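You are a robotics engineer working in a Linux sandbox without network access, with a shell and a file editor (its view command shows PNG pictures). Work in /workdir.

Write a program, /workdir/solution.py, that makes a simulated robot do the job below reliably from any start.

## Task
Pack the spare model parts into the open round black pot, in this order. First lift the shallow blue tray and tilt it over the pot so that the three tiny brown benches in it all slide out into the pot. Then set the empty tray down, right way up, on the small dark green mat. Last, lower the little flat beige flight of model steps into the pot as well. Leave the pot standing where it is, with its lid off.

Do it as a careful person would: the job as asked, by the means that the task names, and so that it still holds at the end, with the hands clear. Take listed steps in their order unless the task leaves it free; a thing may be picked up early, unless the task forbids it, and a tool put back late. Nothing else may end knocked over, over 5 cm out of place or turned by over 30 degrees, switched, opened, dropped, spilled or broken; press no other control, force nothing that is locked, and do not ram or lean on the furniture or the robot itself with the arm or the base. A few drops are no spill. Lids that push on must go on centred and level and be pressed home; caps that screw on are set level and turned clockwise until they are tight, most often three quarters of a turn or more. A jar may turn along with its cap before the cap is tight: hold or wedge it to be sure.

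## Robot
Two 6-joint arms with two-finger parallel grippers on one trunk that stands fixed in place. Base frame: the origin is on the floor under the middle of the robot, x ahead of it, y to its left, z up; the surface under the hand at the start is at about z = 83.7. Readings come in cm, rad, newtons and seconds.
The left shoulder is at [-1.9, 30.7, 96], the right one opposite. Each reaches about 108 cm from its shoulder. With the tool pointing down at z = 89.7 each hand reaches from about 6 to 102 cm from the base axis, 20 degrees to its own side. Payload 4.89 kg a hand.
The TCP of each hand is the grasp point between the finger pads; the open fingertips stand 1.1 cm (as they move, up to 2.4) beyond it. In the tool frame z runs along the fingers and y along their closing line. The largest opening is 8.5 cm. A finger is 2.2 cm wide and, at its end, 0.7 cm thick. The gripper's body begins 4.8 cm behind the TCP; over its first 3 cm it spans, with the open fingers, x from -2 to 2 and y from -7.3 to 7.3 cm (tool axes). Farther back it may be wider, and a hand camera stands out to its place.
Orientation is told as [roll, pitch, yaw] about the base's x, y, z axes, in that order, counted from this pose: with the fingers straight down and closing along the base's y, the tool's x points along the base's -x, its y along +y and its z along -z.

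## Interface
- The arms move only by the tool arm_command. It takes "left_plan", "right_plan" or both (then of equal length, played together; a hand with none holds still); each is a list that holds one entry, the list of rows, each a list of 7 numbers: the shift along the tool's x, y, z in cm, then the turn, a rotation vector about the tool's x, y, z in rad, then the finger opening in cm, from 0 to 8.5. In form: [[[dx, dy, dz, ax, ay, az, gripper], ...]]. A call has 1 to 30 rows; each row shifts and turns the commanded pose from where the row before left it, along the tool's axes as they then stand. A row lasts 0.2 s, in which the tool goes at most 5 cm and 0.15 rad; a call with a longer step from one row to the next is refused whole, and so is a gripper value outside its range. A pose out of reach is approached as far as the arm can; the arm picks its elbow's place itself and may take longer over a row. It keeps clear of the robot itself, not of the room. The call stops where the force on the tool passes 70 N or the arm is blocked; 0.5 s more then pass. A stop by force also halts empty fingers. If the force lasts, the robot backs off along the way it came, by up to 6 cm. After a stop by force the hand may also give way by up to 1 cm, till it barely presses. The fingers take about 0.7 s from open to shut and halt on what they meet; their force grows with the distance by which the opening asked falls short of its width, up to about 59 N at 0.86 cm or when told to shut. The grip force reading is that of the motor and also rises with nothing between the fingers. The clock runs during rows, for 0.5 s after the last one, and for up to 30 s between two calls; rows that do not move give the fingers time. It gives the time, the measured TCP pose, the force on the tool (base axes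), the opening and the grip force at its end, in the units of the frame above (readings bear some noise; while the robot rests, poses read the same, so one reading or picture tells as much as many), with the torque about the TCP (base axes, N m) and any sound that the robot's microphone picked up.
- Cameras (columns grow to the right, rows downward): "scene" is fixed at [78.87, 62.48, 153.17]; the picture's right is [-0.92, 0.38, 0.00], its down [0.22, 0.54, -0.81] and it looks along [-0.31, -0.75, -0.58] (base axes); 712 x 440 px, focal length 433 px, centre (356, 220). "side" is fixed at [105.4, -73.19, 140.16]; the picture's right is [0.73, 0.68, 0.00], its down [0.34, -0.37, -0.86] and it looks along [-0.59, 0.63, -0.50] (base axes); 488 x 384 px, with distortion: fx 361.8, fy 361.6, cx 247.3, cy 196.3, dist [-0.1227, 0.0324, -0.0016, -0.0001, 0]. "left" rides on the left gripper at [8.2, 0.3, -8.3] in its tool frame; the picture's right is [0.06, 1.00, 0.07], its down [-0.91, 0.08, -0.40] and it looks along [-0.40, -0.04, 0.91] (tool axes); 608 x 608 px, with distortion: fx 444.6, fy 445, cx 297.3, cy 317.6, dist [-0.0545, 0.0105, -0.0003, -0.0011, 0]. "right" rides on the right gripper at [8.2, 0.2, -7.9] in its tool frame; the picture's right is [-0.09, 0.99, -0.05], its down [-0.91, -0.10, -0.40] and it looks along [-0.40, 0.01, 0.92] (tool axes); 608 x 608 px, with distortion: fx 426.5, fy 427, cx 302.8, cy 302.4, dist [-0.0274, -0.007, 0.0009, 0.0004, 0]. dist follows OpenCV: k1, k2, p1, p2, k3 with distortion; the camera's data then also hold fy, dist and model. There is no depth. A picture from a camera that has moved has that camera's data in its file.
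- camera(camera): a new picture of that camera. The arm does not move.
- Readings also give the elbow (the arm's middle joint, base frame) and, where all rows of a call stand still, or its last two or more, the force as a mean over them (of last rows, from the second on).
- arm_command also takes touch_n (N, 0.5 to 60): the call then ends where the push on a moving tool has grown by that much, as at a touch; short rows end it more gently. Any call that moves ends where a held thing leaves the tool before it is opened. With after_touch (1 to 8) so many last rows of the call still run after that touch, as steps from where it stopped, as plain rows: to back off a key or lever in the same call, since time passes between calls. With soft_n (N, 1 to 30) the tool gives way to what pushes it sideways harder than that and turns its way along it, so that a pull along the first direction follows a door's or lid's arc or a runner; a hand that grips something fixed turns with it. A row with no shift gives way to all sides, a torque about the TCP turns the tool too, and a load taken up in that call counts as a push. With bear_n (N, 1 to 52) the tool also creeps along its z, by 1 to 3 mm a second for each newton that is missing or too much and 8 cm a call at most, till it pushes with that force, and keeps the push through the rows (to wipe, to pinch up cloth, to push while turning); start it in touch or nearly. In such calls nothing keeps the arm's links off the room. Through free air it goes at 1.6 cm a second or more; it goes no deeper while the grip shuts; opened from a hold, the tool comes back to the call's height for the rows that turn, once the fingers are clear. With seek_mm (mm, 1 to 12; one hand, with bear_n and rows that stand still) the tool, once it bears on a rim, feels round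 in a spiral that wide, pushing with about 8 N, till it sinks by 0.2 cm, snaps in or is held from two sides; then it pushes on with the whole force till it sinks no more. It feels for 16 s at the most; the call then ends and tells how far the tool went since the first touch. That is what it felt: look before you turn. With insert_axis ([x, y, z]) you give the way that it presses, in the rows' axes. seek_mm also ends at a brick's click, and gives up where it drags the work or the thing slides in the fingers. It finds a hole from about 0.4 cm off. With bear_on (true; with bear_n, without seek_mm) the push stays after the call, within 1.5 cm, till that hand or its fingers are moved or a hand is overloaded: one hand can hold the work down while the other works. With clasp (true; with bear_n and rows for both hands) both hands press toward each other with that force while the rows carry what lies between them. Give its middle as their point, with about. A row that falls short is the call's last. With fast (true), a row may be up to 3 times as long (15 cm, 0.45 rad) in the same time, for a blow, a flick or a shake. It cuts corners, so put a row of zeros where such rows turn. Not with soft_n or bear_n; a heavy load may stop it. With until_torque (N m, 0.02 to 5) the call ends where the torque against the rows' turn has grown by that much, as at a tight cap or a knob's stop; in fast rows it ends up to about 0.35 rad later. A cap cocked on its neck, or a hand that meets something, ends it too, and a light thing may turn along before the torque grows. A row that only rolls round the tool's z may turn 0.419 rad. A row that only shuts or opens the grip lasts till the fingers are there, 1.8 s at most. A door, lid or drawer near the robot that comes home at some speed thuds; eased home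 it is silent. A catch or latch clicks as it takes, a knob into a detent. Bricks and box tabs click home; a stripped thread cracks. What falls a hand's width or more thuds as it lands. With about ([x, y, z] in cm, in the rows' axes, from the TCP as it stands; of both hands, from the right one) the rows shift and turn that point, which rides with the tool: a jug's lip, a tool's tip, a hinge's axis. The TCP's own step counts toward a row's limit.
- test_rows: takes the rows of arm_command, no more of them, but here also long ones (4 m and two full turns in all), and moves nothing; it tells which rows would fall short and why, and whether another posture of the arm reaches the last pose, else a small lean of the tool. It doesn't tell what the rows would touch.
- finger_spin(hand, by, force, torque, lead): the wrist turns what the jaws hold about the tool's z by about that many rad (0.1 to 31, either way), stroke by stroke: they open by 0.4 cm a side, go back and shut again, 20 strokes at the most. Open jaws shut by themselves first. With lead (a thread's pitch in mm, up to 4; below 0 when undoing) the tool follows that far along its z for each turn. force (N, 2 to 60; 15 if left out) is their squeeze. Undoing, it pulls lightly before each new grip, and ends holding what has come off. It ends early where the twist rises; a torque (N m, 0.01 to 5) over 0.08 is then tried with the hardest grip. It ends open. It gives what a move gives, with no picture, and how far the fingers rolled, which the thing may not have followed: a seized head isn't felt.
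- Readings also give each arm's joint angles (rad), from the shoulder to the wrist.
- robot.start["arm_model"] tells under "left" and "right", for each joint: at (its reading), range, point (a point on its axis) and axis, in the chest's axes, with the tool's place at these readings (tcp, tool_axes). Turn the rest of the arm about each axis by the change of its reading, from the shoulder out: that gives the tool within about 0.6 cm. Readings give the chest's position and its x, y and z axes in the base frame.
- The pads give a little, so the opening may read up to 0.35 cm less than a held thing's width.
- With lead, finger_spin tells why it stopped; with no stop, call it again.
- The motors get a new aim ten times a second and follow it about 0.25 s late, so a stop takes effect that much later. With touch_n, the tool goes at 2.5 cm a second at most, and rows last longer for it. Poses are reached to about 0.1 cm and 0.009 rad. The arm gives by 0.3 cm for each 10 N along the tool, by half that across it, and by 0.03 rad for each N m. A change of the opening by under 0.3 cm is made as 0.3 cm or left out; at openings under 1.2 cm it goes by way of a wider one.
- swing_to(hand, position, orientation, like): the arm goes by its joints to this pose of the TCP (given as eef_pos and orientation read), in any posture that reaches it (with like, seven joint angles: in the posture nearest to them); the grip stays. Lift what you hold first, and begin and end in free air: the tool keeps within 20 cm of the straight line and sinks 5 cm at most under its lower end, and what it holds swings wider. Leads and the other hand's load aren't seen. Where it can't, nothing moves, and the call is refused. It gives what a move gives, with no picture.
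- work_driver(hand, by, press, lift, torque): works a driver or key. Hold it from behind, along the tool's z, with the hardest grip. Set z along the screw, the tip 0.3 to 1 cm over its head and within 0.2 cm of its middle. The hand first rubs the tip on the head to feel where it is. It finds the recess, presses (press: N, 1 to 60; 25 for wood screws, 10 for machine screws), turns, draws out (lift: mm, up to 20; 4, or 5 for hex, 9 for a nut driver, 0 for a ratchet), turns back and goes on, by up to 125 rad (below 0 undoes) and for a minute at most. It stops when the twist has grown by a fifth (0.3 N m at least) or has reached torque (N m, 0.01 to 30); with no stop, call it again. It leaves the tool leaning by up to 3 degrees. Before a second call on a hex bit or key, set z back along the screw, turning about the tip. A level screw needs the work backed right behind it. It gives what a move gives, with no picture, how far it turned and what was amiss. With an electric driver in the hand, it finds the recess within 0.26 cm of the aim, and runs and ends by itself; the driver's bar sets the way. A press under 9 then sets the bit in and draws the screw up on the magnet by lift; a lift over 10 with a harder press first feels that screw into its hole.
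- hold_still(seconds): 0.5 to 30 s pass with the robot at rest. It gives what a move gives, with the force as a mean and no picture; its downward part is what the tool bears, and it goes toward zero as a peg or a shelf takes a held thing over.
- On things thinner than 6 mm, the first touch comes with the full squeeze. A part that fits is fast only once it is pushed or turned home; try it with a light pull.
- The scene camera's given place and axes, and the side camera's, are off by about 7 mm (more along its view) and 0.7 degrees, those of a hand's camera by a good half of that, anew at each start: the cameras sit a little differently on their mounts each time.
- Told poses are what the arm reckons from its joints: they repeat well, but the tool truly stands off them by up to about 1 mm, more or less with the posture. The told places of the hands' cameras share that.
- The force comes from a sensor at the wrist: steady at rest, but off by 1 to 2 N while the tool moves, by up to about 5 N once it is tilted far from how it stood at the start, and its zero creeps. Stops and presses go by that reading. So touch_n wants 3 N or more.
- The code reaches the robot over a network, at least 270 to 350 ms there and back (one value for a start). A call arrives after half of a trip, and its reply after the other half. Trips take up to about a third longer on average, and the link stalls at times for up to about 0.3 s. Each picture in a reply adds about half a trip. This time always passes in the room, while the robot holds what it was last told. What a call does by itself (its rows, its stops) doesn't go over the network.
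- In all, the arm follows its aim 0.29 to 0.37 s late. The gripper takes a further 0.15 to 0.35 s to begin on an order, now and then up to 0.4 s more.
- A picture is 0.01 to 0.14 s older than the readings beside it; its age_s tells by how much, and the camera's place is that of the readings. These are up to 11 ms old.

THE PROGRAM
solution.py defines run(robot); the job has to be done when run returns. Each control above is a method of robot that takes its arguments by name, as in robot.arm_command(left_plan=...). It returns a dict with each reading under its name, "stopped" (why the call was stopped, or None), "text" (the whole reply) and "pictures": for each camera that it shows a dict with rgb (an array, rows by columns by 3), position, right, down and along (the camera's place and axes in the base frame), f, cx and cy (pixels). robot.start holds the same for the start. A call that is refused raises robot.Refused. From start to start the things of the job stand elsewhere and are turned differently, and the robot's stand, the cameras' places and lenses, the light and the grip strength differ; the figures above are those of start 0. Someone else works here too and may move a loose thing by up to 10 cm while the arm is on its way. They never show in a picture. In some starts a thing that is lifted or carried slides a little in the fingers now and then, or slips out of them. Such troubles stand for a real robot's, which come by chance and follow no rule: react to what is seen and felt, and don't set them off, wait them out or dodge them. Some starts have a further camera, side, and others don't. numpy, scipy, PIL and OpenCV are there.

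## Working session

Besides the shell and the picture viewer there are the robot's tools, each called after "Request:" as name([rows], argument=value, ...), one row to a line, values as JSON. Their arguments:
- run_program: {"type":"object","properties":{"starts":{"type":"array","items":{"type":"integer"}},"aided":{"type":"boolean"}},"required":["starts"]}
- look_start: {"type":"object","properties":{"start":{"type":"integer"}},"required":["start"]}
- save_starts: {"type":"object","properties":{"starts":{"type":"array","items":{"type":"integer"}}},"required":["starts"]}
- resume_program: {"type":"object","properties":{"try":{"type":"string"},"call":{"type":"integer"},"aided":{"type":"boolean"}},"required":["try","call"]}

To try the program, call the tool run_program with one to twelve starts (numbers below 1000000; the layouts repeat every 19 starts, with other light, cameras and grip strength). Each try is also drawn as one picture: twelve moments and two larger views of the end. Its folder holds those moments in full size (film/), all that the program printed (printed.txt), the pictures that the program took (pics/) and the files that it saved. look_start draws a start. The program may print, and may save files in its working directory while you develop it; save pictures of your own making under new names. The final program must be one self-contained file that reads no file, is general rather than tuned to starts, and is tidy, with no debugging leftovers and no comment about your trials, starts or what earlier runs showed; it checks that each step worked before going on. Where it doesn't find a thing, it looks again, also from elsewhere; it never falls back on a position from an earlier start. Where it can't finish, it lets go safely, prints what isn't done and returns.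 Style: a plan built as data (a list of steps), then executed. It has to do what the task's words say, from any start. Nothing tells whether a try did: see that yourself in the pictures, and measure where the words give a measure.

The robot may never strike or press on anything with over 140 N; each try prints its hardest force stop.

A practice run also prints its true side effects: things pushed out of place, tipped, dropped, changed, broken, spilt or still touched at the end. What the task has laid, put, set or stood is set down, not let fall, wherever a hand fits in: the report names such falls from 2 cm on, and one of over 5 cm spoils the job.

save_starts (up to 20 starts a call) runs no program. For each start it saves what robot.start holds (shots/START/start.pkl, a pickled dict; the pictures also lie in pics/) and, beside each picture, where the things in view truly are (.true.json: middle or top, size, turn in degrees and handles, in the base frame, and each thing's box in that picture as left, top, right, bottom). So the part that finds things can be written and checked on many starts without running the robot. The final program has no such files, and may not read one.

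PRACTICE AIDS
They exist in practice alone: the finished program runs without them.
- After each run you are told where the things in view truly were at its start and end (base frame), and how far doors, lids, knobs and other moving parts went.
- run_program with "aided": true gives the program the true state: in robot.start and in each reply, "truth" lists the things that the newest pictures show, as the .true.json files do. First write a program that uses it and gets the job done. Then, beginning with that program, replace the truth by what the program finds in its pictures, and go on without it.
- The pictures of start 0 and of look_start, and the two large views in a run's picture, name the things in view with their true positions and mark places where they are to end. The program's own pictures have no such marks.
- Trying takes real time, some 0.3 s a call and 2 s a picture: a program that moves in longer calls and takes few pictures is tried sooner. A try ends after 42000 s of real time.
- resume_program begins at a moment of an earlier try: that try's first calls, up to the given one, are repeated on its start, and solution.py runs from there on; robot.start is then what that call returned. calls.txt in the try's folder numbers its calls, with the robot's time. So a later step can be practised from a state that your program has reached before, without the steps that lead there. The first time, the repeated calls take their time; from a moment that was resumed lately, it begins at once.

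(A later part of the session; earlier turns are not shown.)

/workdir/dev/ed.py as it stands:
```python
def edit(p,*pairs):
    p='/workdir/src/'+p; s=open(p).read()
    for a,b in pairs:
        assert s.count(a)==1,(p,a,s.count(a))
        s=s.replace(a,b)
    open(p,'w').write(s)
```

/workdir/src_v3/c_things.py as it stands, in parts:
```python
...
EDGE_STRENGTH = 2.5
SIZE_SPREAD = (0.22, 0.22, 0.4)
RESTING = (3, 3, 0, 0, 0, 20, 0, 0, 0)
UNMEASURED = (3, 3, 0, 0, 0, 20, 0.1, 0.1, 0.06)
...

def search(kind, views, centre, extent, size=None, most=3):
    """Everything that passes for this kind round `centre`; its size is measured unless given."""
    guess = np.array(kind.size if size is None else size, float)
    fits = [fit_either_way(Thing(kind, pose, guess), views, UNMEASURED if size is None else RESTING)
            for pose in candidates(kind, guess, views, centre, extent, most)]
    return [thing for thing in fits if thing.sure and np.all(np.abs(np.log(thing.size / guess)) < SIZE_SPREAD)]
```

```bash
cd /workdir && cat src/d_robot.py src/e_scene.py
```

```text
# --------------------------------------------------------------------------------------- robot

class Setback(Exception):
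    """A step did not go as it should; it may be tried again."""


class Slipped(Setback):
    """What the hand held is no longer in it."""


class FellShort(Setback):
    """The arm could not follow a move to its end."""


class Arm:
    """Kinematics of one arm, to tell beforehand what it reaches and where its links will be."""

    def __init__(self, model, chest):
        self.used = [i for i, axis in enumerate(model["axis"]) if np.linalg.norm(axis) > 0.5]
        self.at, self.range, axes, points = (np.array(model[key], float)[self.used]
                                             for key in ("at", "range", "axis", "point"))
        self.axes = axes / np.linalg.norm(axes, axis=1, keepdims=True) @ chest.R.T
        self.points = chest.place(points)
        axes = Rotation.from_matrix(np.array(model["tool_axes"], float).T).as_matrix()
        self.tool = chest @ Pose(np.array(model["tcp"], float), axes)

    def outward(self, point):
        """The heading in which the arm stretches to reach a point."""
        return heading_of(point - self.points[0])

    def forward(self, q):
        p, R, points, axes = np.zeros(3), np.eye(3), [], []
        for axis, point, angle in zip(self.axes, self.points, q - self.at):
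            points.append(p + R @ point)
            axes.append(R @ axis)
            R = R @ cv2.Rodrigues(axis * angle)[0]
            p = points[-1] - R @ point
        return Pose(p, R) @ self.tool, np.array(points), np.array(axes)

    def solve(self, pose, q):
        """Joint angles near `q` that give the pose with room to spare, or None."""
        for _ in range(40):
            tool, points, axes = self.forward(q)
            error = np.concatenate([(pose.p - tool.p) / 30, Rotation.from_matrix(pose.R @ tool.R.T).as_rotvec()])
            if np.abs(error).max() < 1e-3:
                within = np.all(q > self.range[:, 0] + 0.08) and np.all(q < self.range[:, 1] - 0.08)
                return q if within and q[2] > 0.25 and abs(np.sin(q[4])) > 0.25 else None
            J = np.vstack([np.cross(axes, tool.p - points).T / 30, axes.T])
            step = np.linalg.solve(J.T @ J + 1e-3 * np.eye(6), J.T @ error)
            q = q + step * min(1.0, 0.35 / np.abs(step).max())
        return None

    def follow(self, poses, q):
        """Joint angles for each of the poses in turn, or None if one is out of reach."""
        path = []
        for pose in poses:
            q = self.solve(pose, q)
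            if q is None:
                return None
            path.append(q)
        return path

    def limbs(self, q):
        """Forearm, wrist, hand and camera as (end, end, radius)."""
        tool, points, _ = self.forward(q)
        wrist, back, palm, stem, lens = tool.place([[0, 0, -24], [0, 0, -26], [0, 0, -10], [-2, 0, -11], [8, 0, -10]])
        return [(points[2], points[3], 5.5), (points[3], points[4], 5.5), (points[4], wrist, 5.5),
                (back, palm, 4.5), (stem, lens, 3.2)]

    def spheres(self, q):
        limbs = self.limbs(q) + [(*self.forward(q)[0].place([[0, -4, -2], [0, 4, -2]]), 4.0)]
        return np.array([[*(a + t * (b - a)), r] for a, b, r in limbs for t in np.linspace(0, 1, 5)])

    def wrist_height(self, q):
        """The lowest point of the wrist, which hangs under the hand when that is level."""
        return self.forward(q)[1][3:5, 2].min() - 5.0


def between(a, b, count):
    turning = Rotation.from_matrix(a.R.T @ b.R).as_rotvec()
    return [Pose(a.p + t * (b.p - a.p), a.R @ Rotation.from_rotvec(t * turning).as_matrix())
            for t in np.arange(1, count + 1) / count]


def subdivided(start, poses, stride, twist):
    steps = []
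    for a, b in zip([start, *poses], poses):
        distance, angle = a.apart(b)
        steps += between(a, b, max(1, int(np.ceil(max(distance / stride, angle / twist)))))
    return steps


class Rig:
    """The robot's controls, in terms of poses and views."""

    def __init__(self, robot):
        self.robot = robot
        self.reading = robot.start
        chest = Pose(np.array(robot.start["chest position"], float), np.array(robot.start["chest axes"], float).T)
        self.arms = {hand: Arm(robot.start["arm_model"][hand], chest) for hand in HANDS}
        self.opening = {hand: WIDE_OPEN for hand in HANDS}
        self.corrections, self.gains = {}, {}
        pictures = robot.start.get("pictures", {})
        self.first_views = [self.view(hand, pictures[hand]) if hand in pictures else self.look(hand) for hand in HANDS]
        self.mounts = {view.name: self.pose(view.name).inverse() @ view.told for view in self.first_views}

    def pose(self, hand):
        axes = Rotation.from_euler("xyz", self.reading[hand + "_orientation"]).as_matrix() @ tool_axes(0)
        return Pose(np.array(self.reading[hand + "_eef_pos"], float), axes)

    def joints(self, hand):
        return np.array(self.reading[hand + "_joint angles"], float)[self.arms[hand].used]

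    def gap(self, hand):
        return float(self.reading[hand + "_finger_gap"])

    def look(self, hand):
        return self.view(hand, self.robot.camera(camera=hand)["pictures"][hand])

    def view(self, name, picture):
        view = View(name, picture)
        for hand in HANDS:
            for part in hand_parts(self.gap(hand)):
                view.hide(self.pose(hand).place(part), 22 if hand == name else 8)
        ball = np.vstack([ring(np.sqrt(1 - z * z), z, 10) for z in (-0.95, -0.6, 0, 0.6, 0.95)])
        for a, b, radius in self.arms[OTHER[name]].limbs(self.joints(OTHER[name])):
            view.hide(np.vstack([a + radius * ball, b + radius * ball]), 4)
        return self.develop(view) if self.corrections else view

    def develop(self, view):
        view.pose = view.told @ self.corrections[view.name]
        view.maps = colour_maps(view, self.gains[view.name])
        return view

    def look_pose(self, hand, target, distance, heading, slant):
        """The pose from which the camera sees `target` clear of the fingers, `slant` off the vertical."""
        mount = self.mounts[hand]
        axes = tool_axes(heading, slant + 7 - np.degrees(np.arcsin(-mount.R[0, 2])))
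        sight = np.sin(np.radians(slant)) * direction(heading) - np.cos(np.radians(slant)) * UP
        return Pose(target - distance * sight - axes @ mount.p, axes)

    def in_sight(self, hand, pose, target):
        """Whether the other arm stays out of the line from the camera, with the hand at this pose, to the target."""
        lens = (pose @ self.mounts[hand]).p
        line = lens + np.linspace(0, 0.7, 20)[:, None] * (target - lens)
        other = self.arms[OTHER[hand]].spheres(self.joints(OTHER[hand]))
        return bool((np.linalg.norm(line[:, None] - other[:, :3], axis=2) > other[:, 3]).all())

    def above(self, hand, height):
        """The hand's pose raised to at least this height, and drawn in as far as it takes to reach that."""
        here = self.pose(hand)
        up, outward = here.at_height(max(here.p[2], height)), direction(self.arms[hand].outward(here.p))
        poses = (up.shifted(-by * outward) for by in range(16))
        return next((pose for pose in poses if self.reaches(hand, [pose])), up)

    def route(self, hand, goal, height):
        """Up to `height`, across and down again, turning the way round that the wrist allows."""
        start, outward = self.pose(hand), self.arms[hand].outward
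        first, last = (outward(pose.p) + wrap(tool_heading(pose) - outward(pose.p)) for pose in (start, goal))
        up, over = self.above(hand, height), goal.at_height(max(goal.p[2], height))
        turned = Pose(over.p, turn(UP, first - last) @ over.R)
        across = [Pose(pose.p, turn(UP, (last - first) * (i + 1) / 4) @ pose.R)
                  for i, pose in enumerate(between(up, turned, 4))]
        return [up, *across, goal]

    def reaches(self, hand, poses):
        """The joint angles along the poses from where the hand is, or None."""
        return self.arms[hand].follow(poses, self.joints(hand))

    def allows(self, hand, poses):
        """Whether the robot, which keeps clear of itself, would follow the poses as it stands now."""
        try:
            return "fall short" not in self.robot.test_rows(**{hand + "_plan": [self.rows(hand, poses)]})["text"]
        except self.robot.Refused:
            return False

    def clearance(self, hand, path):
        """How near an arm comes to the other one on a path of joint angles."""
        other = self.arms[OTHER[hand]].spheres(self.joints(OTHER[hand]))
        own = np.vstack([self.arms[hand].spheres(q) for q in path])
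        return float((np.linalg.norm(own[:, None, :3] - other[:, :3], axis=2) - own[:, 3:] - other[:, 3]).min())

    def command(self, rows, **options):
        try:
            self.reading = self.robot.arm_command(**{hand + "_plan": [plan] for hand, plan in rows.items()}, **options)
        except self.robot.Refused as refusal:
            raise Setback(f"a move was refused: {refusal}") from None
        stopped = self.reading["stopped"] or ""
        if "left the tool" in stopped:
            raise Slipped("it slipped out of the fingers")
        return stopped

    def rows(self, hand, steps):
        changes = [a.inverse() @ b for a, b in zip([self.pose(hand), *steps], steps)]
        return [[*map(float, c.p), *map(float, Rotation.from_matrix(c.R).as_rotvec()), self.opening[hand]]
                for c in changes]

    def move(self, hand, poses, stride=3.5, twist=7.5, opening=None, **options):
        """Go through the poses, `stride` cm and `twist` degrees a row. True if a touch (touch_n) ended it."""
        if opening is not None:
            self.opening[hand] = float(np.clip(opening, 0, WIDE_OPEN))
        rows = self.rows(hand, subdivided(self.pose(hand), poses, stride, twist))
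        for i in range(0, len(rows), 30):
            stopped = self.command({hand: rows[i:i + 30]}, **options)
            if stopped and "touch_n" in options and "blocked" not in stopped:
                return True
            if stopped:
                raise Setback(stopped)
        if not self.pose(hand).near(poses[-1], 1.0, 3.5):
            raise FellShort(f"the {hand} hand fell short of its goal")
        return False

    def feel_down(self, hand, goal, stride, touch_n):
        """Sink to a pose, and up to 1 cm past it, until a touch. Gives how far above the pose that was.

        The force reading is noisy in motion, so an early touch counts only once it repeats.
        """
        heights = [np.inf]
        for _ in range(4):
            self.move(hand, [goal.raised(-1.0)], stride=stride, touch_n=touch_n)
            heights.append(self.pose(hand).p[2] - goal.p[2])
            if heights[-1] < 0.5 or heights[-2] - heights[-1] < 0.3:
                break
        return heights[-1]

    def move_both(self, goals):
        count = max(len(subdivided(self.pose(hand), [goal], 3.5, 7.5)) for hand, goal in goals.items())
        rows = {hand: self.rows(hand, between(self.pose(hand), goal, count)) for hand, goal in goals.items()}
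        for i in range(0, count, 30):
            stopped = self.command({hand: plan[i:i + 30] for hand, plan in rows.items()})
            if stopped:
                raise Setback(stopped)

    def grip(self, hand, opening, rows=2):
        """Set the fingers with the hand at rest; gives the gap that they end at."""
        self.opening[hand] = float(np.clip(opening, 0, WIDE_OPEN))
        self.command({hand: [[0.0] * 6 + [self.opening[hand]]] * rows})
        return self.gap(hand)


# --------------------------------------------------------------------------------------- scene

NEEDED = (TRAY, POT, MAT, STEPS)
TRAVEL_HEIGHT = 17.0

# A sweep aims both cameras so far ahead and to the side, from such a distance and from several sides.
SWEEPS = ((66, 21, 40), (58, 42, 46), (50, 20, 46))
SWEEP_SIDES = ((0, 10), (65, 28), (0, 40), (-65, 28))

# Ways of looking at a point: distance, heading (toward the other hand's side), slant off the vertical.
FROM_NEAR = ((25, 0, 16), (28, 40, 25), (36, 40, 40))
FROM_NEAR_MAT = ((30, 0, 14), (32, 30, 24), (38, 40, 40))
FROM_OVERHEAD = ((24, 0, 3), (26, 20, 12), (28, 40, 22))
FROM_ABOVE = ((40, 30, 14), (42, 60, 24), (46, 70, 42))
FROM_HIGH = ((38, 0, 4), *FROM_ABOVE)
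FROM_ASIDE = ((44, 70, 40), (50, 70, 45))
FROM_BEHIND = ((42, -10, 35), (50, 20, 45))
FROM_AFAR = ((50, 40, 50), (60, 70, 55), (60, 95, 50), (65, 40, 58), (75, 60, 60))


class Scene:
    """What the robot has seen of the table and the things on it, and how it moves about to see more."""

    def __init__(self, rig):
        self.rig = rig
        self.things, self.sizes, self.first_views = {}, {}, []
        self.table = min(rig.pose(hand).p[2] for hand in HANDS) - 36
        self.measured = False

    def resting(self, but=None):
        return [thing for kind, thing in self.things.items() if kind is not but and not thing.held]

    def room(self, points, but):
        """How near the points come to the other things on the table."""
        return min((thing.distance(points).min() - thing.kind.fringe for thing in self.resting(but)), default=np.inf)

    def rest(self, hand):
        """Take an empty hand out of the way, back beside its own shoulder."""
        rig = self.rig
        goal = Pose(at_height(rig.arms[hand].points[0] + [34, 0, 0], self.table + 36), tool_axes(0))
        rig.move(hand, rig.route(hand, goal, self.table + TRAVEL_HEIGHT))

    def make_way(self, hand, path):
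        if self.rig.clearance(hand, path) < 1.5:
            self.rest(OTHER[hand])

    def travel(self, hand, goal, height=TRAVEL_HEIGHT, **how):
        rig = self.rig
        poses = rig.route(hand, goal, self.table + height)
        path = rig.reaches(hand, poses)
        if path is None:
            raise Setback(f"the {hand} hand cannot get there")
        self.make_way(hand, path)
        rig.move(hand, poses, **how)

    def aim(self, hand, target, ways):
        """Point a hand's camera at the target in the first of the ways that is open to it, if any is."""
        rig = self.rig
        for distance, heading, slant in (*ways, *FROM_AFAR):
            goal = rig.look_pose(hand, target, distance, -SIDE[hand] * heading, slant)
            if not rig.in_sight(hand, goal, target):
                continue
            if rig.pose(hand).near(goal, 2.0, 5.0):
                return
            poses = rig.route(hand, goal, self.table + TRAVEL_HEIGHT)
            path = rig.reaches(hand, poses)
            clear = path and rig.clearance(hand, path) > min(2.0, rig.clearance(hand, path[:1]) - 0.5)
            if clear and rig.allows(hand, poses):
                rig.move(hand, poses, opening=WIDE_OPEN)
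                return

    def look_at(self, hand, target, ways):
        self.aim(hand, target, ways)
        return self.rig.look(hand)

    def sweep(self, hands, ahead, aside, distance):
        rig, views = self.rig, []
        targets = {hand: np.array([ahead, SIDE[hand] * aside, self.table]) for hand in hands}
        if len(hands) == 1 or self.measured:
            for hand, target in targets.items():
                views += [self.look_at(hand, target, [(distance, *side)]) for side in SWEEP_SIDES]
                self.rest(hand)
            return views
        for side in SWEEP_SIDES:
            goals = {hand: rig.look_pose(hand, target, distance, *side) for hand, target in targets.items()}
            rig.move_both({hand: goal if rig.reaches(hand, [goal]) else rig.pose(hand) for hand, goal in goals.items()})
            views += [rig.look(hand) for hand in hands]
        return views

    def measure(self, views):
        """Calibrate the cameras and find the table's height from these views."""
        rig, pairs = self.rig, match_views(views)
        rig.corrections = calibrate(pairs)
        rig.gains = {hand: grey_gains([view for view in views if view.name == hand]) for hand in HANDS}
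        for view in views:
            rig.develop(view)
        table = table_height(pairs)
        if table is not None:
            self.table, self.measured = table, True

    def matches(self, kind, views, centre, extent):
        """What the views show that could be this thing, in any of the postures that it can lie in."""
        found = []
        for posture in POSTURES.get(kind, (kind,)):
            size = np.sort(self.sizes[kind])[np.argsort(np.argsort(posture.size))] if kind in self.sizes else None
            found += search(posture, views, centre, extent, size)
        return sorted(found, key=lambda thing: -thing.score)

    def survey(self, hands):
        """Look the table over with the free hands until all that is needed has been found."""
        views = [] if self.measured else list(self.rig.first_views)
        missing, best = [kind for kind in (*NEEDED, LID) if kind not in self.things], {}
        for sweep in SWEEPS:
            views += self.sweep(hands, *sweep)
            if not self.measured:
                self.measure(views)
            if self.measured:
                found = {kind: self.matches(kind, views, np.array([66, 0, self.table]), (40, 72)) for kind in missing}
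                best = {kind: things[0] for kind, things in found.items() if things}
                if all(kind is LID or kind in best and best[kind].score > 0.55 for kind in missing):
                    break
        self.things.update(best)
        self.sizes.update({kind: thing.size for kind, thing in best.items()})
        self.first_views = self.first_views or [view.without(self.resting(MAT)) for view in views]
        lost = [kind.name for kind in NEEDED if kind not in self.things]
        if lost:
            raise Setback("not found: " + ", ".join(lost))

    def unhidden(self, kind, views):
        """The views without what stands in front of a thing."""
        thing = self.things[kind]
        others = [other for other in self.things.values() if other is not thing and other.kind is not MAT]

        def depth(view, of):
            return np.linalg.norm(of.middle - view.pose.p)

        return [view.without([other for other in others if kind is MAT or depth(view, other) < depth(view, thing)])
                for view in views]

    def update(self, kind, views):
        """Bring a resting thing's place up to date from the views. False if they do not show it."""
        old = self.things[kind]
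        views = self.unhidden(kind, views)
        best = fit_either_way(old, views, RESTING)
        if not best.sure or best.support < 0.75:
            centre = at_height(old.pose.p, self.table)
            best = max([best, *self.matches(kind, views, centre, (22, 22))], key=lambda thing: thing.sure * thing.score)
        if best.sure:
            self.things[kind] = best
        return best.sure

    def remeasure(self, kind, view):
        """Take a thing's length and width from a near view, if that shows it well."""
        thing = fit_either_way(self.things[kind], self.unhidden(kind, [view]), REMEASURED)
        if thing.seen > 0.6 and thing.support > 0.85 and np.all(np.abs(thing.size - self.things[kind].size) < 0.5):
            self.things[kind], self.sizes[kind] = thing, thing.size

    def strays(self, views, centre):
        """The benches on the table: things like them amid wood, where the first views showed nothing brown."""
        def amid_wood(bench):
            wood, seen = Chart(bench.pose.p, (2.5, 2.5)).of("wood", views)
            return wood.sum() > 0.65 * seen.sum()

        views = [view.without(self.resting(MAT)) for view in views]
        return [bench for bench in search(BENCH, views, centre, (25, 35), BENCH.size, most=8)
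                if bench.score > 0.5 and amid_wood(bench) and judged(bench, self.first_views).fill < 0.1]

    def find(self, kind, hand, views):
        """Where a resting thing is now; if the views do not show it, `hand` looks again from elsewhere."""
        looks = iter((FROM_ABOVE, FROM_ASIDE, FROM_BEHIND))
        while not self.update(kind, views):
            ways = next(looks, None)
            if ways is None:
                del self.things[kind]
                raise Setback(f"lost sight of the {kind.name}")
            views = [*views, self.look_at(hand, self.things[kind].middle, ways)]
        return self.things[kind]
```

```bash
cd /workdir && cat src/a_geometry.py; cat dev/tail.py dev/sum.sh dev/t_slips.py dev/ed.py; ls runs | tail -15
```

```text
"""Pour the benches from the tray into the pot, put the tray on the mat, lower the steps into the pot.

Lengths are in cm in the base frame; angles are in degrees unless a name says otherwise.
"""
import copy
import itertools
from collections.abc import Callable
from contextlib import suppress
from dataclasses import dataclass, replace

import cv2
import numpy as np
from scipy.optimize import least_squares
from scipy.spatial.transform import Rotation

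UP = np.array([0.0, 0.0, 1.0])
HANDS = ("left", "right")
SIDE = {"left": 1, "right": -1}
OTHER = {"left": "right", "right": "left"}
WIDE_OPEN = 8.5
PAD_HALF_WIDTH = 1.1


# ------------------------------------------------------------------------------------ geometry

def turn(axis, angle):
    axis = np.asarray(axis, float)
    return Rotation.from_rotvec(axis / np.linalg.norm(axis) * np.radians(angle)).as_matrix()


def direction(heading):
    return turn(UP, heading)[:, 0]


def heading_of(vector):
    return float(np.degrees(np.arctan2(vector[1], vector[0])))


def wrap(angle, period=360.0):
    return (angle + period / 2) % period - period / 2


def flat_distance(a, b):
    return float(np.hypot(a[0] - b[0], a[1] - b[1]))


def at_height(point, z):
    return np.array([point[0], point[1], z], float)


@dataclass(frozen=True, eq=False)
class Pose:
    p: np.ndarray
    R: np.ndarray

    def __matmul__(self, other):
        return Pose(self.p + self.R @ other.p, self.R @ other.R)

    def inverse(self):
        return Pose(-self.R.T @ self.p, self.R.T)

    def place(self, points):
        return np.asarray(points, float) @ self.R.T + self.p

    def shifted(self, by):
        return Pose(self.p + by, self.R)

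    def raised(self, by):
        return self.shifted(by * UP)

    def at_height(self, z):
        return Pose(at_height(self.p, z), self.R)

    def apart(self, other):
        """Distance and angle to another pose."""
        angle = Rotation.from_matrix(self.R.T @ other.R).magnitude()
        return float(np.linalg.norm(self.p - other.p)), float(np.degrees(angle))

    def near(self, other, distance, angle):
        shift, twist = self.apart(other)
        return shift <= distance and twist <= angle

    def over(self, other):
        return self.near(other.at_height(self.p[2]), 1.5, 10.0)

    @property
    def yaw(self):
        return heading_of(self.R[:, 0])

    @property
    def tilt(self):
        return float(np.degrees(np.arccos(np.clip(self.R[2, 2], -1, 1))))


def tool_axes(heading, lean=0.0):
    """Fingers down and leaning toward `heading`; the hand's camera trails behind them."""
    return turn(UP, heading) @ turn([0, 1, 0], -lean) @ np.diag([-1.0, 1.0, -1.0])


def tool_heading(pose):
    return wrap(heading_of(pose.R[:, 1]) - 90)


def tip_reach(opening):
    """How far the fingertips stand beyond the TCP."""
    return float(np.sqrt(5.75 ** 2 - (opening / 2 - 0.55) ** 2) - 3.3)


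def corners(xs, ys, zs):
    return np.array(list(itertools.product(xs, ys, zs)), float)


def ring(radius, z, count=36):
    a = np.linspace(0, 2 * np.pi, count, endpoint=False)
    return np.stack([radius * np.cos(a), radius * np.sin(a), np.full(count, z)], 1)


def finger_ends(opening):
    """The pads and what backs them, as convex pieces in the tool frame."""
    half, tip = opening / 2, tip_reach(opening)
    return [corners((-width, width), (s * half, s * (half + thickness)), (tip - 4, tip - short))
            for s in (1, -1) for width, thickness, short in ((1.15, 0.8, 0), (0.9, 1.4, 0.5))]


def hand_parts(opening):
    """Convex pieces of the fingers, their linkage and the palm, in the tool frame."""
    half, tip = opening / 2, tip_reach(opening)
    linkages = [np.vstack([corners((-1.5, 1.5), (s * half, s * (half + 1.6)), (tip - 3.7,)),
                           corners((-2, 2), (s * half, s * (half + 3.2)), (tip - 4.4,)),
                           corners((-2, 2), (s * 1.0, s * 7.0), (-8,))]) for s in (1, -1)]
    return [*finger_ends(opening), *linkages, corners((-2, 2), (-4.2, 4.2), (-9, -4.8))]


def hand_points(opening):
    """Points spread through the hand and its camera."""
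    parts = [*hand_parts(opening), corners((6.7, 10.2), (-2.2, 2.2), (-11.5, -8.2))]
    return np.array([a + t * (b - a) for part in parts for a, b in itertools.permutations(part, 2) for t in (0, 0.35)])




# ---- DEV ONLY
import sys as _sys, pickle as _pickle, time as _time, traceback as _tb
np.set_printoptions(precision=2, suppress=True, linewidth=200)
_LOG = []
def _log(*a): _LOG.append(' '.join(str(x) for x in a))
def _th(t): return '%s p%s yaw %.1f tilt %.1f size%s sup %.2f fill %.2f seen %.2f' % (t.kind.name, t.middle, t.pose.yaw, t.pose.tilt, t.size, t.support, t.fill, t.seen)
class _Rec:
    def __init__(s, r):
        s.r = r; s.start = r.start; s.Refused = r.Refused; s.n = 0; s.calls = [('start', None, s.strip(r.start))]
    def strip(s, o):
        o = dict(o); o['pictures'] = {k: {a: b for a, b in p.items() if a != 'rgb'} for k, p in o.get('pictures', {}).items()}; return o
    def camera(s, **k):
        o = s.r.camera(**k); s.n += 1; s.calls.append(('camera', k, s.strip(o))); _log('   [%d] pic' % s.n, k['camera']); return o
    def test_rows(s, **k):
        o = s.r.test_rows(**k); s.n += 1; s.calls.append(('test', k, s.strip(o)))
        if 'every' not in o['text']: _log('   [%d] test' % s.n, o['text'][:110])
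        return o
    def arm_command(s, **k):
        o = s.r.arm_command(**k); s.n += 1; s.calls.append(('arm', k, s.strip(o)))
        for h in HANDS:
            if h + '_plan' in k:
                _log('   [%d] t%.0f' % (s.n, o['t']), h, len(k[h + '_plan'][0]), np.array(o[h + '_eef_pos']), np.degrees(o[h + '_orientation']).round(0), 'F', np.array(o[h + '_wrist_force']), 'gap', o[h + '_finger_gap'], (o['stopped'] or '')[20:62], [l for l in o['text'].split('\n') if not l.startswith(('left_', 'right_', 't:', 'chest', 'stopped', 'left joints', 'right joints'))] or '')
        return o
def _wrap(owner, name, show):
    f = getattr(owner, name) if owner else globals()[name]
    def g(*a, **k):
        r = f(*a, **k); m = show(r, *a, **k)
        if m: _log(m)
        return r
    if owner: setattr(owner, name, g)
    else: globals()[name] = g
_wrap(Scene, 'update', lambda r, s, kind, views: ' update %s %s' % (r, _th(s.things[kind])))
_wrap(Scene, 'survey', lambda r, s, *a: ' table %.2f\n  ' % s.table + '\n  '.join(_th(t) for t in s.things.values()))
_wrap(Scene, 'rest', lambda r, s, h: ' rest ' + h)
_wrap(None, 'fit', lambda r, t, v, fr, *a, **k: t.held and ' held moved %s %.1fdeg %s' % (r.middle - t.middle, r.pose.apart(t.pose)[1], _th(r)))
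_wrap(None, 'benches_in', lambda r, *a: ' benches_in %s' % r)
_wrap(None, 'steps_in', lambda r, *a: ' steps_in %s' % r)
def _act(st, job):
    _log('==', st.name)
    try: st.act(job)
    except Setback: raise
    except Exception: _log(_tb.format_exc()); print('BUG'); raise
_wrap(Scene, 'strays', lambda r, *a: ' strays %s' % [_th(t) for t in r])
_recover = Job.recover
def _recover2(job, s):
    try: _recover(job, s)
    except Exception: _log('in recover', _tb.format_exc()); raise
Job.recover = _recover2
_run = run
def run(robot):
    import builtins
    rec = _Rec(robot); t0 = _time.process_time()
    globals()['print'] = lambda *a: (builtins.print(*a), _log('PRINT', *a))
    for i, st in enumerate(PLAN):
        PLAN[i] = replace(st, act=(lambda st: lambda job: _act(st, job))(st))
    try: _run(rec)
    except Exception: _log(_tb.format_exc()); raise
    finally:
        _log('cpu', _time.process_time() - t0)
        open('log.txt', 'w').write('\n'.join(_LOG) + '\n'); _pickle.dump(rec.calls, open('calls.pkl', 'wb'))
#!/bin/bash
# brief summary of runs with given prefix
for r in /workdir/runs/$1_*; do echo "$(basename $r): $(grep -E 'PRINT| test | rest |heard|hardest|reach|update False|Traceback' $r/log.txt | cut -c1-${2:-170} | tr '\n' '|')"; done
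import pickle,glob,sys,os,re,numpy as np
for run in [r for a in sys.argv[1:] for r in sorted(glob.glob('/workdir/runs/'+a+'*'))]:
    if not os.path.exists(run+'/calls.pkl'): continue
    log=open(run+'/log.txt').read()
    if 'slipped' not in log and 'slid' not in log and 'nothing' not in log: continue
    pot=np.array(re.search(r'pot p\[([^\]]*)\]',log).group(1).split(),float); tab=float(re.search(r'table ([\d.]+)',log).group(1))
    C=pickle.load(open(run+'/calls.pkl','rb')); out=[]; st=None; prev=C[0][2]
    for kind,k,o in C[1:]:
        if kind!='arm': continue
        h='left' if 'left_plan' in k else 'right'; rows=k[h+'_plan'][0]; op=rows[-1][6]; gap=o[h+'_finger_gap']; p=np.array(o[h+'_eef_pos'])
        if st and st['h']==h:
            dp=p-np.array(prev[h+'_eef_pos']); st['d']+=abs(dp[2])+np.hypot(*dp[:2])
            if 'left the tool' in (o['stopped'] or ''):
                out.append('%s:SLIP t%.0f d%.0f z%.0f pot%.0f'%(st['w'],o['t']-st['t'],st['d'],p[2]-tab,np.hypot(*(p-pot)[:2]))); st=None
            elif op>gap-.1: out.append('%s:ok t%.0f d%.0f'%(st['w'],o['t']-st['t'],st['d'])); st=None
        elif not st and gap>op+.15 and not np.any(np.array(rows)[:,:6]): st=dict(h=h,t=o['t'],d=0,w='T' if gap<1 else 'S')
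        prev=o
    print(os.path.basename(run),' | '.join(out))
def edit(p,*pairs):
    p='/workdir/src/'+p; s=open(p).read()
    for a,b in pairs:
        assert s.count(a)==1,(p,a,s.count(a))
        s=s.replace(a,b)
    open(p,'w').write(s)
035_start51
036_start65
037_start66
038_start67
038_start68
038_start69
038_start70
038_start71
038_start72
038_start73
038_start76
038_start80
038_start83
038_start84
038_start85
```

```bash
cd /workdir && for s in 76 85; do grep -E 'heard|hardest|reach' runs/038_start$s/log.txt; done; python3 dev/t_slips.py 012 013 017 022 029 036 038
```

```text
   [43] t76 left 24 [ 50.36 -34.61  99.89] [  81.   61. -139.] F [-4.1 -5.4  1.9] gap 0.32  ['heard: thud']
   [43] t79 left 24 [ 59.63 -34.88 103.2 ] [  83.   60. -133.] F [-1.9 -1.4 -2. ] gap 0.33  ['heard: thud']
013_start24 T:ok t63 d131 | S:SLIP t6 d26 z12 pot28 | S:SLIP t10 d21 z15 pot22 | S:ok t21 d48
013_start26 T:ok t61 d130 | S:SLIP t5 d23 z12 pot45 | S:ok t26 d73
013_start30 T:SLIP t2 d7 z10 pot25 | T:ok t59 d111 | S:ok t28 d72
017_start32 T:SLIP t2 d7 z10 pot26 | T:ok t54 d122 | T:ok t19 d43 | S:ok t30 d72
017_start35 T:ok t57 d123 | T:SLIP t2 d7 z10 pot30 | T:SLIP t2 d7 z10 pot30 | T:ok t20 d41 | S:ok t28 d60
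022_start40 T:ok t63 d129 | S:SLIP t4 d9 z11 pot56 | S:SLIP t5 d10 z11 pot55 | S:SLIP t4 d10 z11 pot54 | S:ok t31 d75
022_start44 T:ok t61 d131 | S:SLIP t6 d26 z12 pot31 | S:SLIP t6 d24 z12 pot20 | S:ok t24 d47
022_start46 T:ok t62 d143 | S:SLIP t2 d3 z5 pot74 | S:SLIP t5 d18 z12 pot66 | S:SLIP t6 d24 z12 pot55 | S:ok t31 d83
022_start47 T:ok t37 d97 | T:ok t62 d144 | S:SLIP t11 d24 z12 pot34 | S:ok t38 d56
022_start51 T:ok t62 d129 | S:SLIP t2 d3 z5 pot47 | S:SLIP t15 d45 z14 pot15 | S:SLIP t7 d18 z14 pot13 | S:SLIP t6 d14 z14 pot14 | S:ok t23 d38
029_start53 T:ok t63 d137 | S:SLIP t5 d19 z7 pot55 | S:SLIP t6 d21 z7 pot52 | S:ok t34 d80
029_start55 T:ok t53 d118 | T:ok t19 d38 | S:SLIP t5 d21 z6 pot31 | S:ok t27 d56
029_start56 T:ok t56 d105 | T:ok t19 d39 | S:SLIP t5 d13 z7 pot19 | S:ok t26 d43
029_start59 T:ok t61 d129 | S:ok t15 d41 | S:ok t21 d46
029_start62 T:ok t63 d133 | S:SLIP t16 d56 z15 pot1
038_start70 T:ok t56 d117 | T:ok t20 d43 | S:ok t34 d66
038_start71 T:ok t61 d131 | S:SLIP t5 d9 z6 pot37 | S:ok t32 d53
038_start72 T:ok t63 d137 | S:SLIP t6 d31 z7 pot50 | S:ok t31 d75
038_start80 T:ok t62 d136 | S:SLIP t2 d3 z5 pot46 | S:SLIP t15 d27 z11 pot21 | S:SLIP t2 d3 z5 pot32 | S:SLIP t9 d43 z11 pot3
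038_start83 T:ok t56 d134 | T:ok t19 d42 | S:ok t34 d73
038_start84 T:ok t61 d142 | S:SLIP t6 d22 z7 pot55 | S:SLIP t7 d29 z6 pot34 | S:ok t30 d58
```

```bash
cd /workdir && cp -r src src_v4 && cd dev && python3 - <<'E'
from ed import edit
edit('c_things.py',
("SIZE_SPREAD = (0.22, 0.22, 0.4)\n","SIZE_SPREAD, TOO_THIN_TO_MEASURE = (0.22, 0.22, 0.4), 0.8\n"),
("def search(kind, views, centre, extent, size=None, most=3):\n",
'''def about_as_big(size, guess):
    ratio = np.maximum(size, TOO_THIN_TO_MEASURE) / np.maximum(guess, TOO_THIN_TO_MEASURE)
    return bool(np.all(np.abs(np.log(ratio)) < SIZE_SPREAD))


def search(kind, views, centre, extent, size=None, most=3):
'''),
("if thing.sure and np.all(np.abs(np.log(thing.size / guess)) < SIZE_SPREAD)]","if thing.sure and about_as_big(thing.size, guess)]"))
E
cd .. && python3 dev/build.py final && python3 -c "import ast,sys;ast.parse(open('solution.py').read())" && awk 'length>120' solution.py | wc -l && grep -n -i -E 'DEV|open\(|pickle|truth|debug' solution.py; (python3 -m pyflakes solution.py || true) 2>&1 | head; wc -l solution.py; md5sum solution.py; cat src/b_view.py
```

```text
1604 lines
0
722:        return self.develop(view) if self.corrections else view
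724:    def develop(self, view):
930:            rig.develop(view)
python3.13: No module named pyflakes
1603 solution.py
18f73ec3992c9404e43a3de4d18b16a7  solution.py
# ------------------------------------------------------------------------------------ pictures

class View:
    """One picture, the pose of its camera, and the pixels that the robot does not hide."""

    def __init__(self, name, picture):
        self.name = name
        self.rgb = np.ascontiguousarray(picture["rgb"], np.uint8)
        axes = np.array([picture["right"], picture["down"], picture["along"]], float).T
        self.told = Pose(np.array(picture["position"], float), Rotation.from_matrix(axes).as_matrix())
        self.pose = self.told
        self.f = float(picture["f"])
        self.K = np.array([[self.f, 0, picture["cx"] - 0.5],
                           [0, picture.get("fy", self.f), picture["cy"] - 0.5], [0, 0, 1]], float)
        self.dist = np.array(picture.get("dist", np.zeros(5)), float)
        self.free = np.zeros(self.rgb.shape[:2], np.uint8)
        self.free[3:-3, 3:-3] = 1
        self.smooth = cv2.GaussianBlur(self.rgb.astype(np.float32), (0, 0), 0.8)
        self.maps = {}

    def project(self, points):
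        c = (np.asarray(points, float) - self.pose.p) @ self.pose.R
        depth = np.maximum(c[..., 2], 0.5)
        x, y = c[..., 0] / depth, c[..., 1] / depth
        k1, k2, p1, p2, k3 = self.dist
        inside = x * x + y * y < 2.0
        r = np.minimum(x * x + y * y, 2.0)
        k = 1 + k1 * r + k2 * r ** 2 + k3 * r ** 3
        u = x * k + inside * (2 * p1 * x * y + p2 * (r + 2 * x * x))
        v = y * k + inside * (p1 * (r + 2 * y * y) + 2 * p2 * x * y)
        return np.stack([self.K[0, 2] + self.K[0, 0] * u, self.K[1, 2] + self.K[1, 1] * v], -1)

    def rays(self, pixels):
        """Unit rays through pixels, in the camera's axes."""
        xy = cv2.undistortPoints(np.asarray(pixels, float).reshape(-1, 1, 2), self.K, self.dist)[:, 0]
        rays = np.column_stack([xy, np.ones(len(xy))])
        return rays / np.linalg.norm(rays, axis=1, keepdims=True)

    def scale(self, point):
        """Pixels to the cm at a point."""
        return self.f / max(float((point - self.pose.p) @ self.pose.R[:, 2]), 3.0)

    def hull(self, points):
        pixels = self.project(points)
        return pixels[cv2.convexHull(pixels.astype(np.float32), returnPoints=False)[:, 0]]

    def silhouette(self, points, grow=0):
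        mask = np.zeros_like(self.free)
        if ((points - self.pose.p) @ self.pose.R[:, 2]).max() > 1:
            outline = np.round(self.hull(points)).astype(np.int32)
            cv2.fillConvexPoly(mask, outline, 1)
            if grow:
                cv2.polylines(mask, [outline], True, 1, 2 * int(grow))
        return mask

    def hide(self, points, grow=0):
        self.free = self.free & (1 - self.silhouette(points, grow))

    def without(self, things):
        """The same view with these things hidden as well."""
        view = copy.copy(self)
        for thing in things:
            view.hide(thing.points(), min(4 + 0.3 * self.scale(thing.middle), 20))
        return view

    def sees(self, points):
        ahead = (np.asarray(points, float) - self.pose.p) @ self.pose.R[:, 2] > 2
        return ahead & (sample(self.free, self.project(points), cv2.INTER_NEAREST) > 0)


def sample(image, pixels, method=cv2.INTER_LINEAR):
    grid = np.asarray(pixels, np.float32)
    if grid.ndim == 3:
        return cv2.remap(image, grid, None, method)
    return cv2.remap(image, grid.reshape(1, -1, 2), None, method)[0]


def tints(rgb):
    """Brightness, and how yellow (against blue) and how red (against green) colours are."""
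    r, g, b = (np.asarray(rgb, np.float32)[..., i] + 4 for i in range(3))
    return (r + g + b) / 3, (r + g - 2 * b) / (r + g + 2 * b), (r - g) / (r + g)


def wood_mask(view):
    light, yellow, red = tints(cv2.GaussianBlur(view.rgb, (0, 0), 1.0))
    return (yellow > 0.27) & (red > -0.1) & (red < 0.33) & (light > 35) & (view.free > 0)


# ---------------------------------------------------------------------------- self-calibration

def cross_rays(origin_a, ray_a, origin_b, ray_b):
    """Where pairs of rays meet, the angle (rad) by which they miss, and the sine between them."""
    normal = np.cross(ray_a, ray_b)
    sine = np.maximum(np.linalg.norm(normal, axis=1), 1e-6)
    base = origin_b - origin_a
    ta = np.sum(np.cross(base, ray_b) * normal, 1) / sine ** 2
    tb = np.sum(np.cross(base, ray_a) * normal, 1) / sine ** 2
    points = (origin_a + ray_a * ta[:, None] + origin_b + ray_b * tb[:, None]) / 2
    miss = normal @ base / sine / np.maximum(np.hypot(ta, tb), 1.0)
    return points, np.where(np.minimum(ta, tb) > 8, miss, 1.0), sine


def match_views(views):
    """Features seen in two views each, as (view, pixels, view, pixels), that fit the told poses."""
    sift = cv2.SIFT_create(nfeatures=2500, contrastThreshold=0.012, enable_precise_upscale=True)
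    found = []
    for view in views:
        keys, codes = sift.detectAndCompute(cv2.cvtColor(view.rgb, cv2.COLOR_RGB2GRAY), view.free)
        if len(keys) > 10:
            found.append((view, np.array([k.pt for k in keys]), codes))
    pairs = []
    for (a, pixels_a, codes_a), (b, pixels_b, codes_b) in itertools.combinations(found, 2):
        best = [m for m, n in cv2.BFMatcher().knnMatch(codes_a, codes_b, k=2) if m.distance < 0.8 * n.distance]
        if not best:
            continue
        pa, pb = pixels_a[[m.queryIdx for m in best]], pixels_b[[m.trainIdx for m in best]]
        _, miss, sine = cross_rays(a.told.p, a.rays(pa) @ a.told.R.T, b.told.p, b.rays(pb) @ b.told.R.T)
        keep = (np.abs(miss) < 0.035) & (sine > 0.08)
        if keep.any():
            pairs.append((a, pa[keep], b, pb[keep]))
    return pairs


def calibrate(pairs):
    """How each hand's camera truly sits: the correction that makes the matched rays meet."""
    rays = [(a, a.rays(pa), b, b.rays(pb)) for a, pa, b, pb in pairs]
    usual = np.tile([0.3, 0.3, 0.4, 0.006, 0.006, 0.006], 2)

    def corrections(x):
        return {hand: Pose(v[:3], Rotation.from_rotvec(v[3:]).as_matrix())
                for hand, v in zip(HANDS, (x * usual).reshape(2, 6))}

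    def misses(x):
        fix, out = corrections(x), [0.5 * x]
        for a, ra, b, rb in rays:
            A, B = a.told @ fix[a.name], b.told @ fix[b.name]
            out.append(a.f * cross_rays(A.p, ra @ A.R.T, B.p, rb @ B.R.T)[1])
        return np.concatenate(out)

    x = np.zeros(12)
    for tolerance in (4.0, 1.5, 0.6):
        x = least_squares(misses, x, loss="cauchy", f_scale=tolerance, max_nfev=25).x
    return corrections(x)


def table_height(pairs):
    """The height shared by most of the features that lie amid bare wood; None if too few do."""
    heights = [np.zeros(0)]
    amid = {a: cv2.blur(wood_mask(a).astype(np.float32), (25, 25)) for a in {pair[0] for pair in pairs}}
    for a, pa, b, pb in pairs:
        points, miss, sine = cross_rays(a.pose.p, a.rays(pa) @ a.pose.R.T, b.pose.p, b.rays(pb) @ b.pose.R.T)
        heights.append(points[(np.abs(miss) * a.f < 1.0) & (sine > 0.25) & (sample(amid[a], pa) > 0.8), 2])
    heights = np.concatenate(heights)
    together = np.abs(heights[:, None] - heights) < 0.3
    if len(heights) == 0 or together.sum(1).max() < 10:
        return None
    return float(np.median(heights[together[together.sum(1).argmax()]]))
```

Request:
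run_program(starts=[86])

```text
start 86: the program ran to its end; ended at 199 s after 109 calls; force stops 0; side effects: none; picture: runs/039_start86/film.png
truly, at the start (base frame, cm): parts tray middle [61.2, 4.3, 88.0], turned -87.0 degrees; airbrush cleaning pot middle [64.4, -13.9, 90.3], turned -135.0 degrees; model waiting bench middle [59.7, 4.2, 87.7], turned -87.0 degrees; model waiting bench middle [62.7, 4.4, 87.7], turned -87.0 degrees; model waiting bench middle [61.2, 4.3, 87.7], turned -87.0 degrees; small craft mat middle [84.1, -2.1, 87.0], turned -87.0 degrees; model entrance steps middle [73.8, 20.8, 87.3], turned -161.0 degrees
truly, at the end (base frame, cm): parts tray middle [84.4, -2.3, 88.7], turned -86.0 degrees; airbrush cleaning pot middle [64.4, -13.9, 90.3], turned -135.0 degrees; model waiting bench middle [64.1, -12.1, 87.7], turned 175.0 degrees; model waiting bench middle [62.3, -16.4, 87.4], turned -52.0 degrees; model waiting bench middle [64.8, -16.8, 87.4], turned -118.0 degrees; small craft mat middle [84.1, -2.1, 87.0], turned -87.0 degrees; model entrance steps middle [65.9, -16.4, 88.6], turned 144.0 degrees; cleaning pot lid middle [66.7, -40.8, 91.5], turned -87.0 degrees
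truly, parts that move: magnifier turns from -5 (shut) to 95 (open) degrees: -0.2 at the start, -0.4 to -0.2 on the way, -0.4 at the end; magnifier wing nut turns from -180 (shut) to 90 (open) degrees: 0 at the start, 0 to 0 on the way, 0 at the end; spare clamp pin turns from -50 (shut) to 50 (open) degrees: -0 at the start, -0 to -0 on the way, -0 at the end; spare-clamp wing nut turns from -180 (shut) to 90 (open) degrees: 0 at the start, 0 to 0 on the way, 0 at the end; stand cross bar turns from -60 (shut) to 60 (open) degrees: 0 at the start, 0 to 0 on the way, 0 at the end; clip wing nut turns from -180 (shut) to 90 (open) degrees: -0 at the start, -0 to -0 on the way, -0 at the end; clip arm turns from -60 (shut) to 60 (open) degrees: -0 at the start, -0 to -0 on the way, -0 at the end; bar wing nut turns from -180 (shut) to 90 (open) degrees: 0 at the start, 0 to 0 on the way, 0 at the end
done
```

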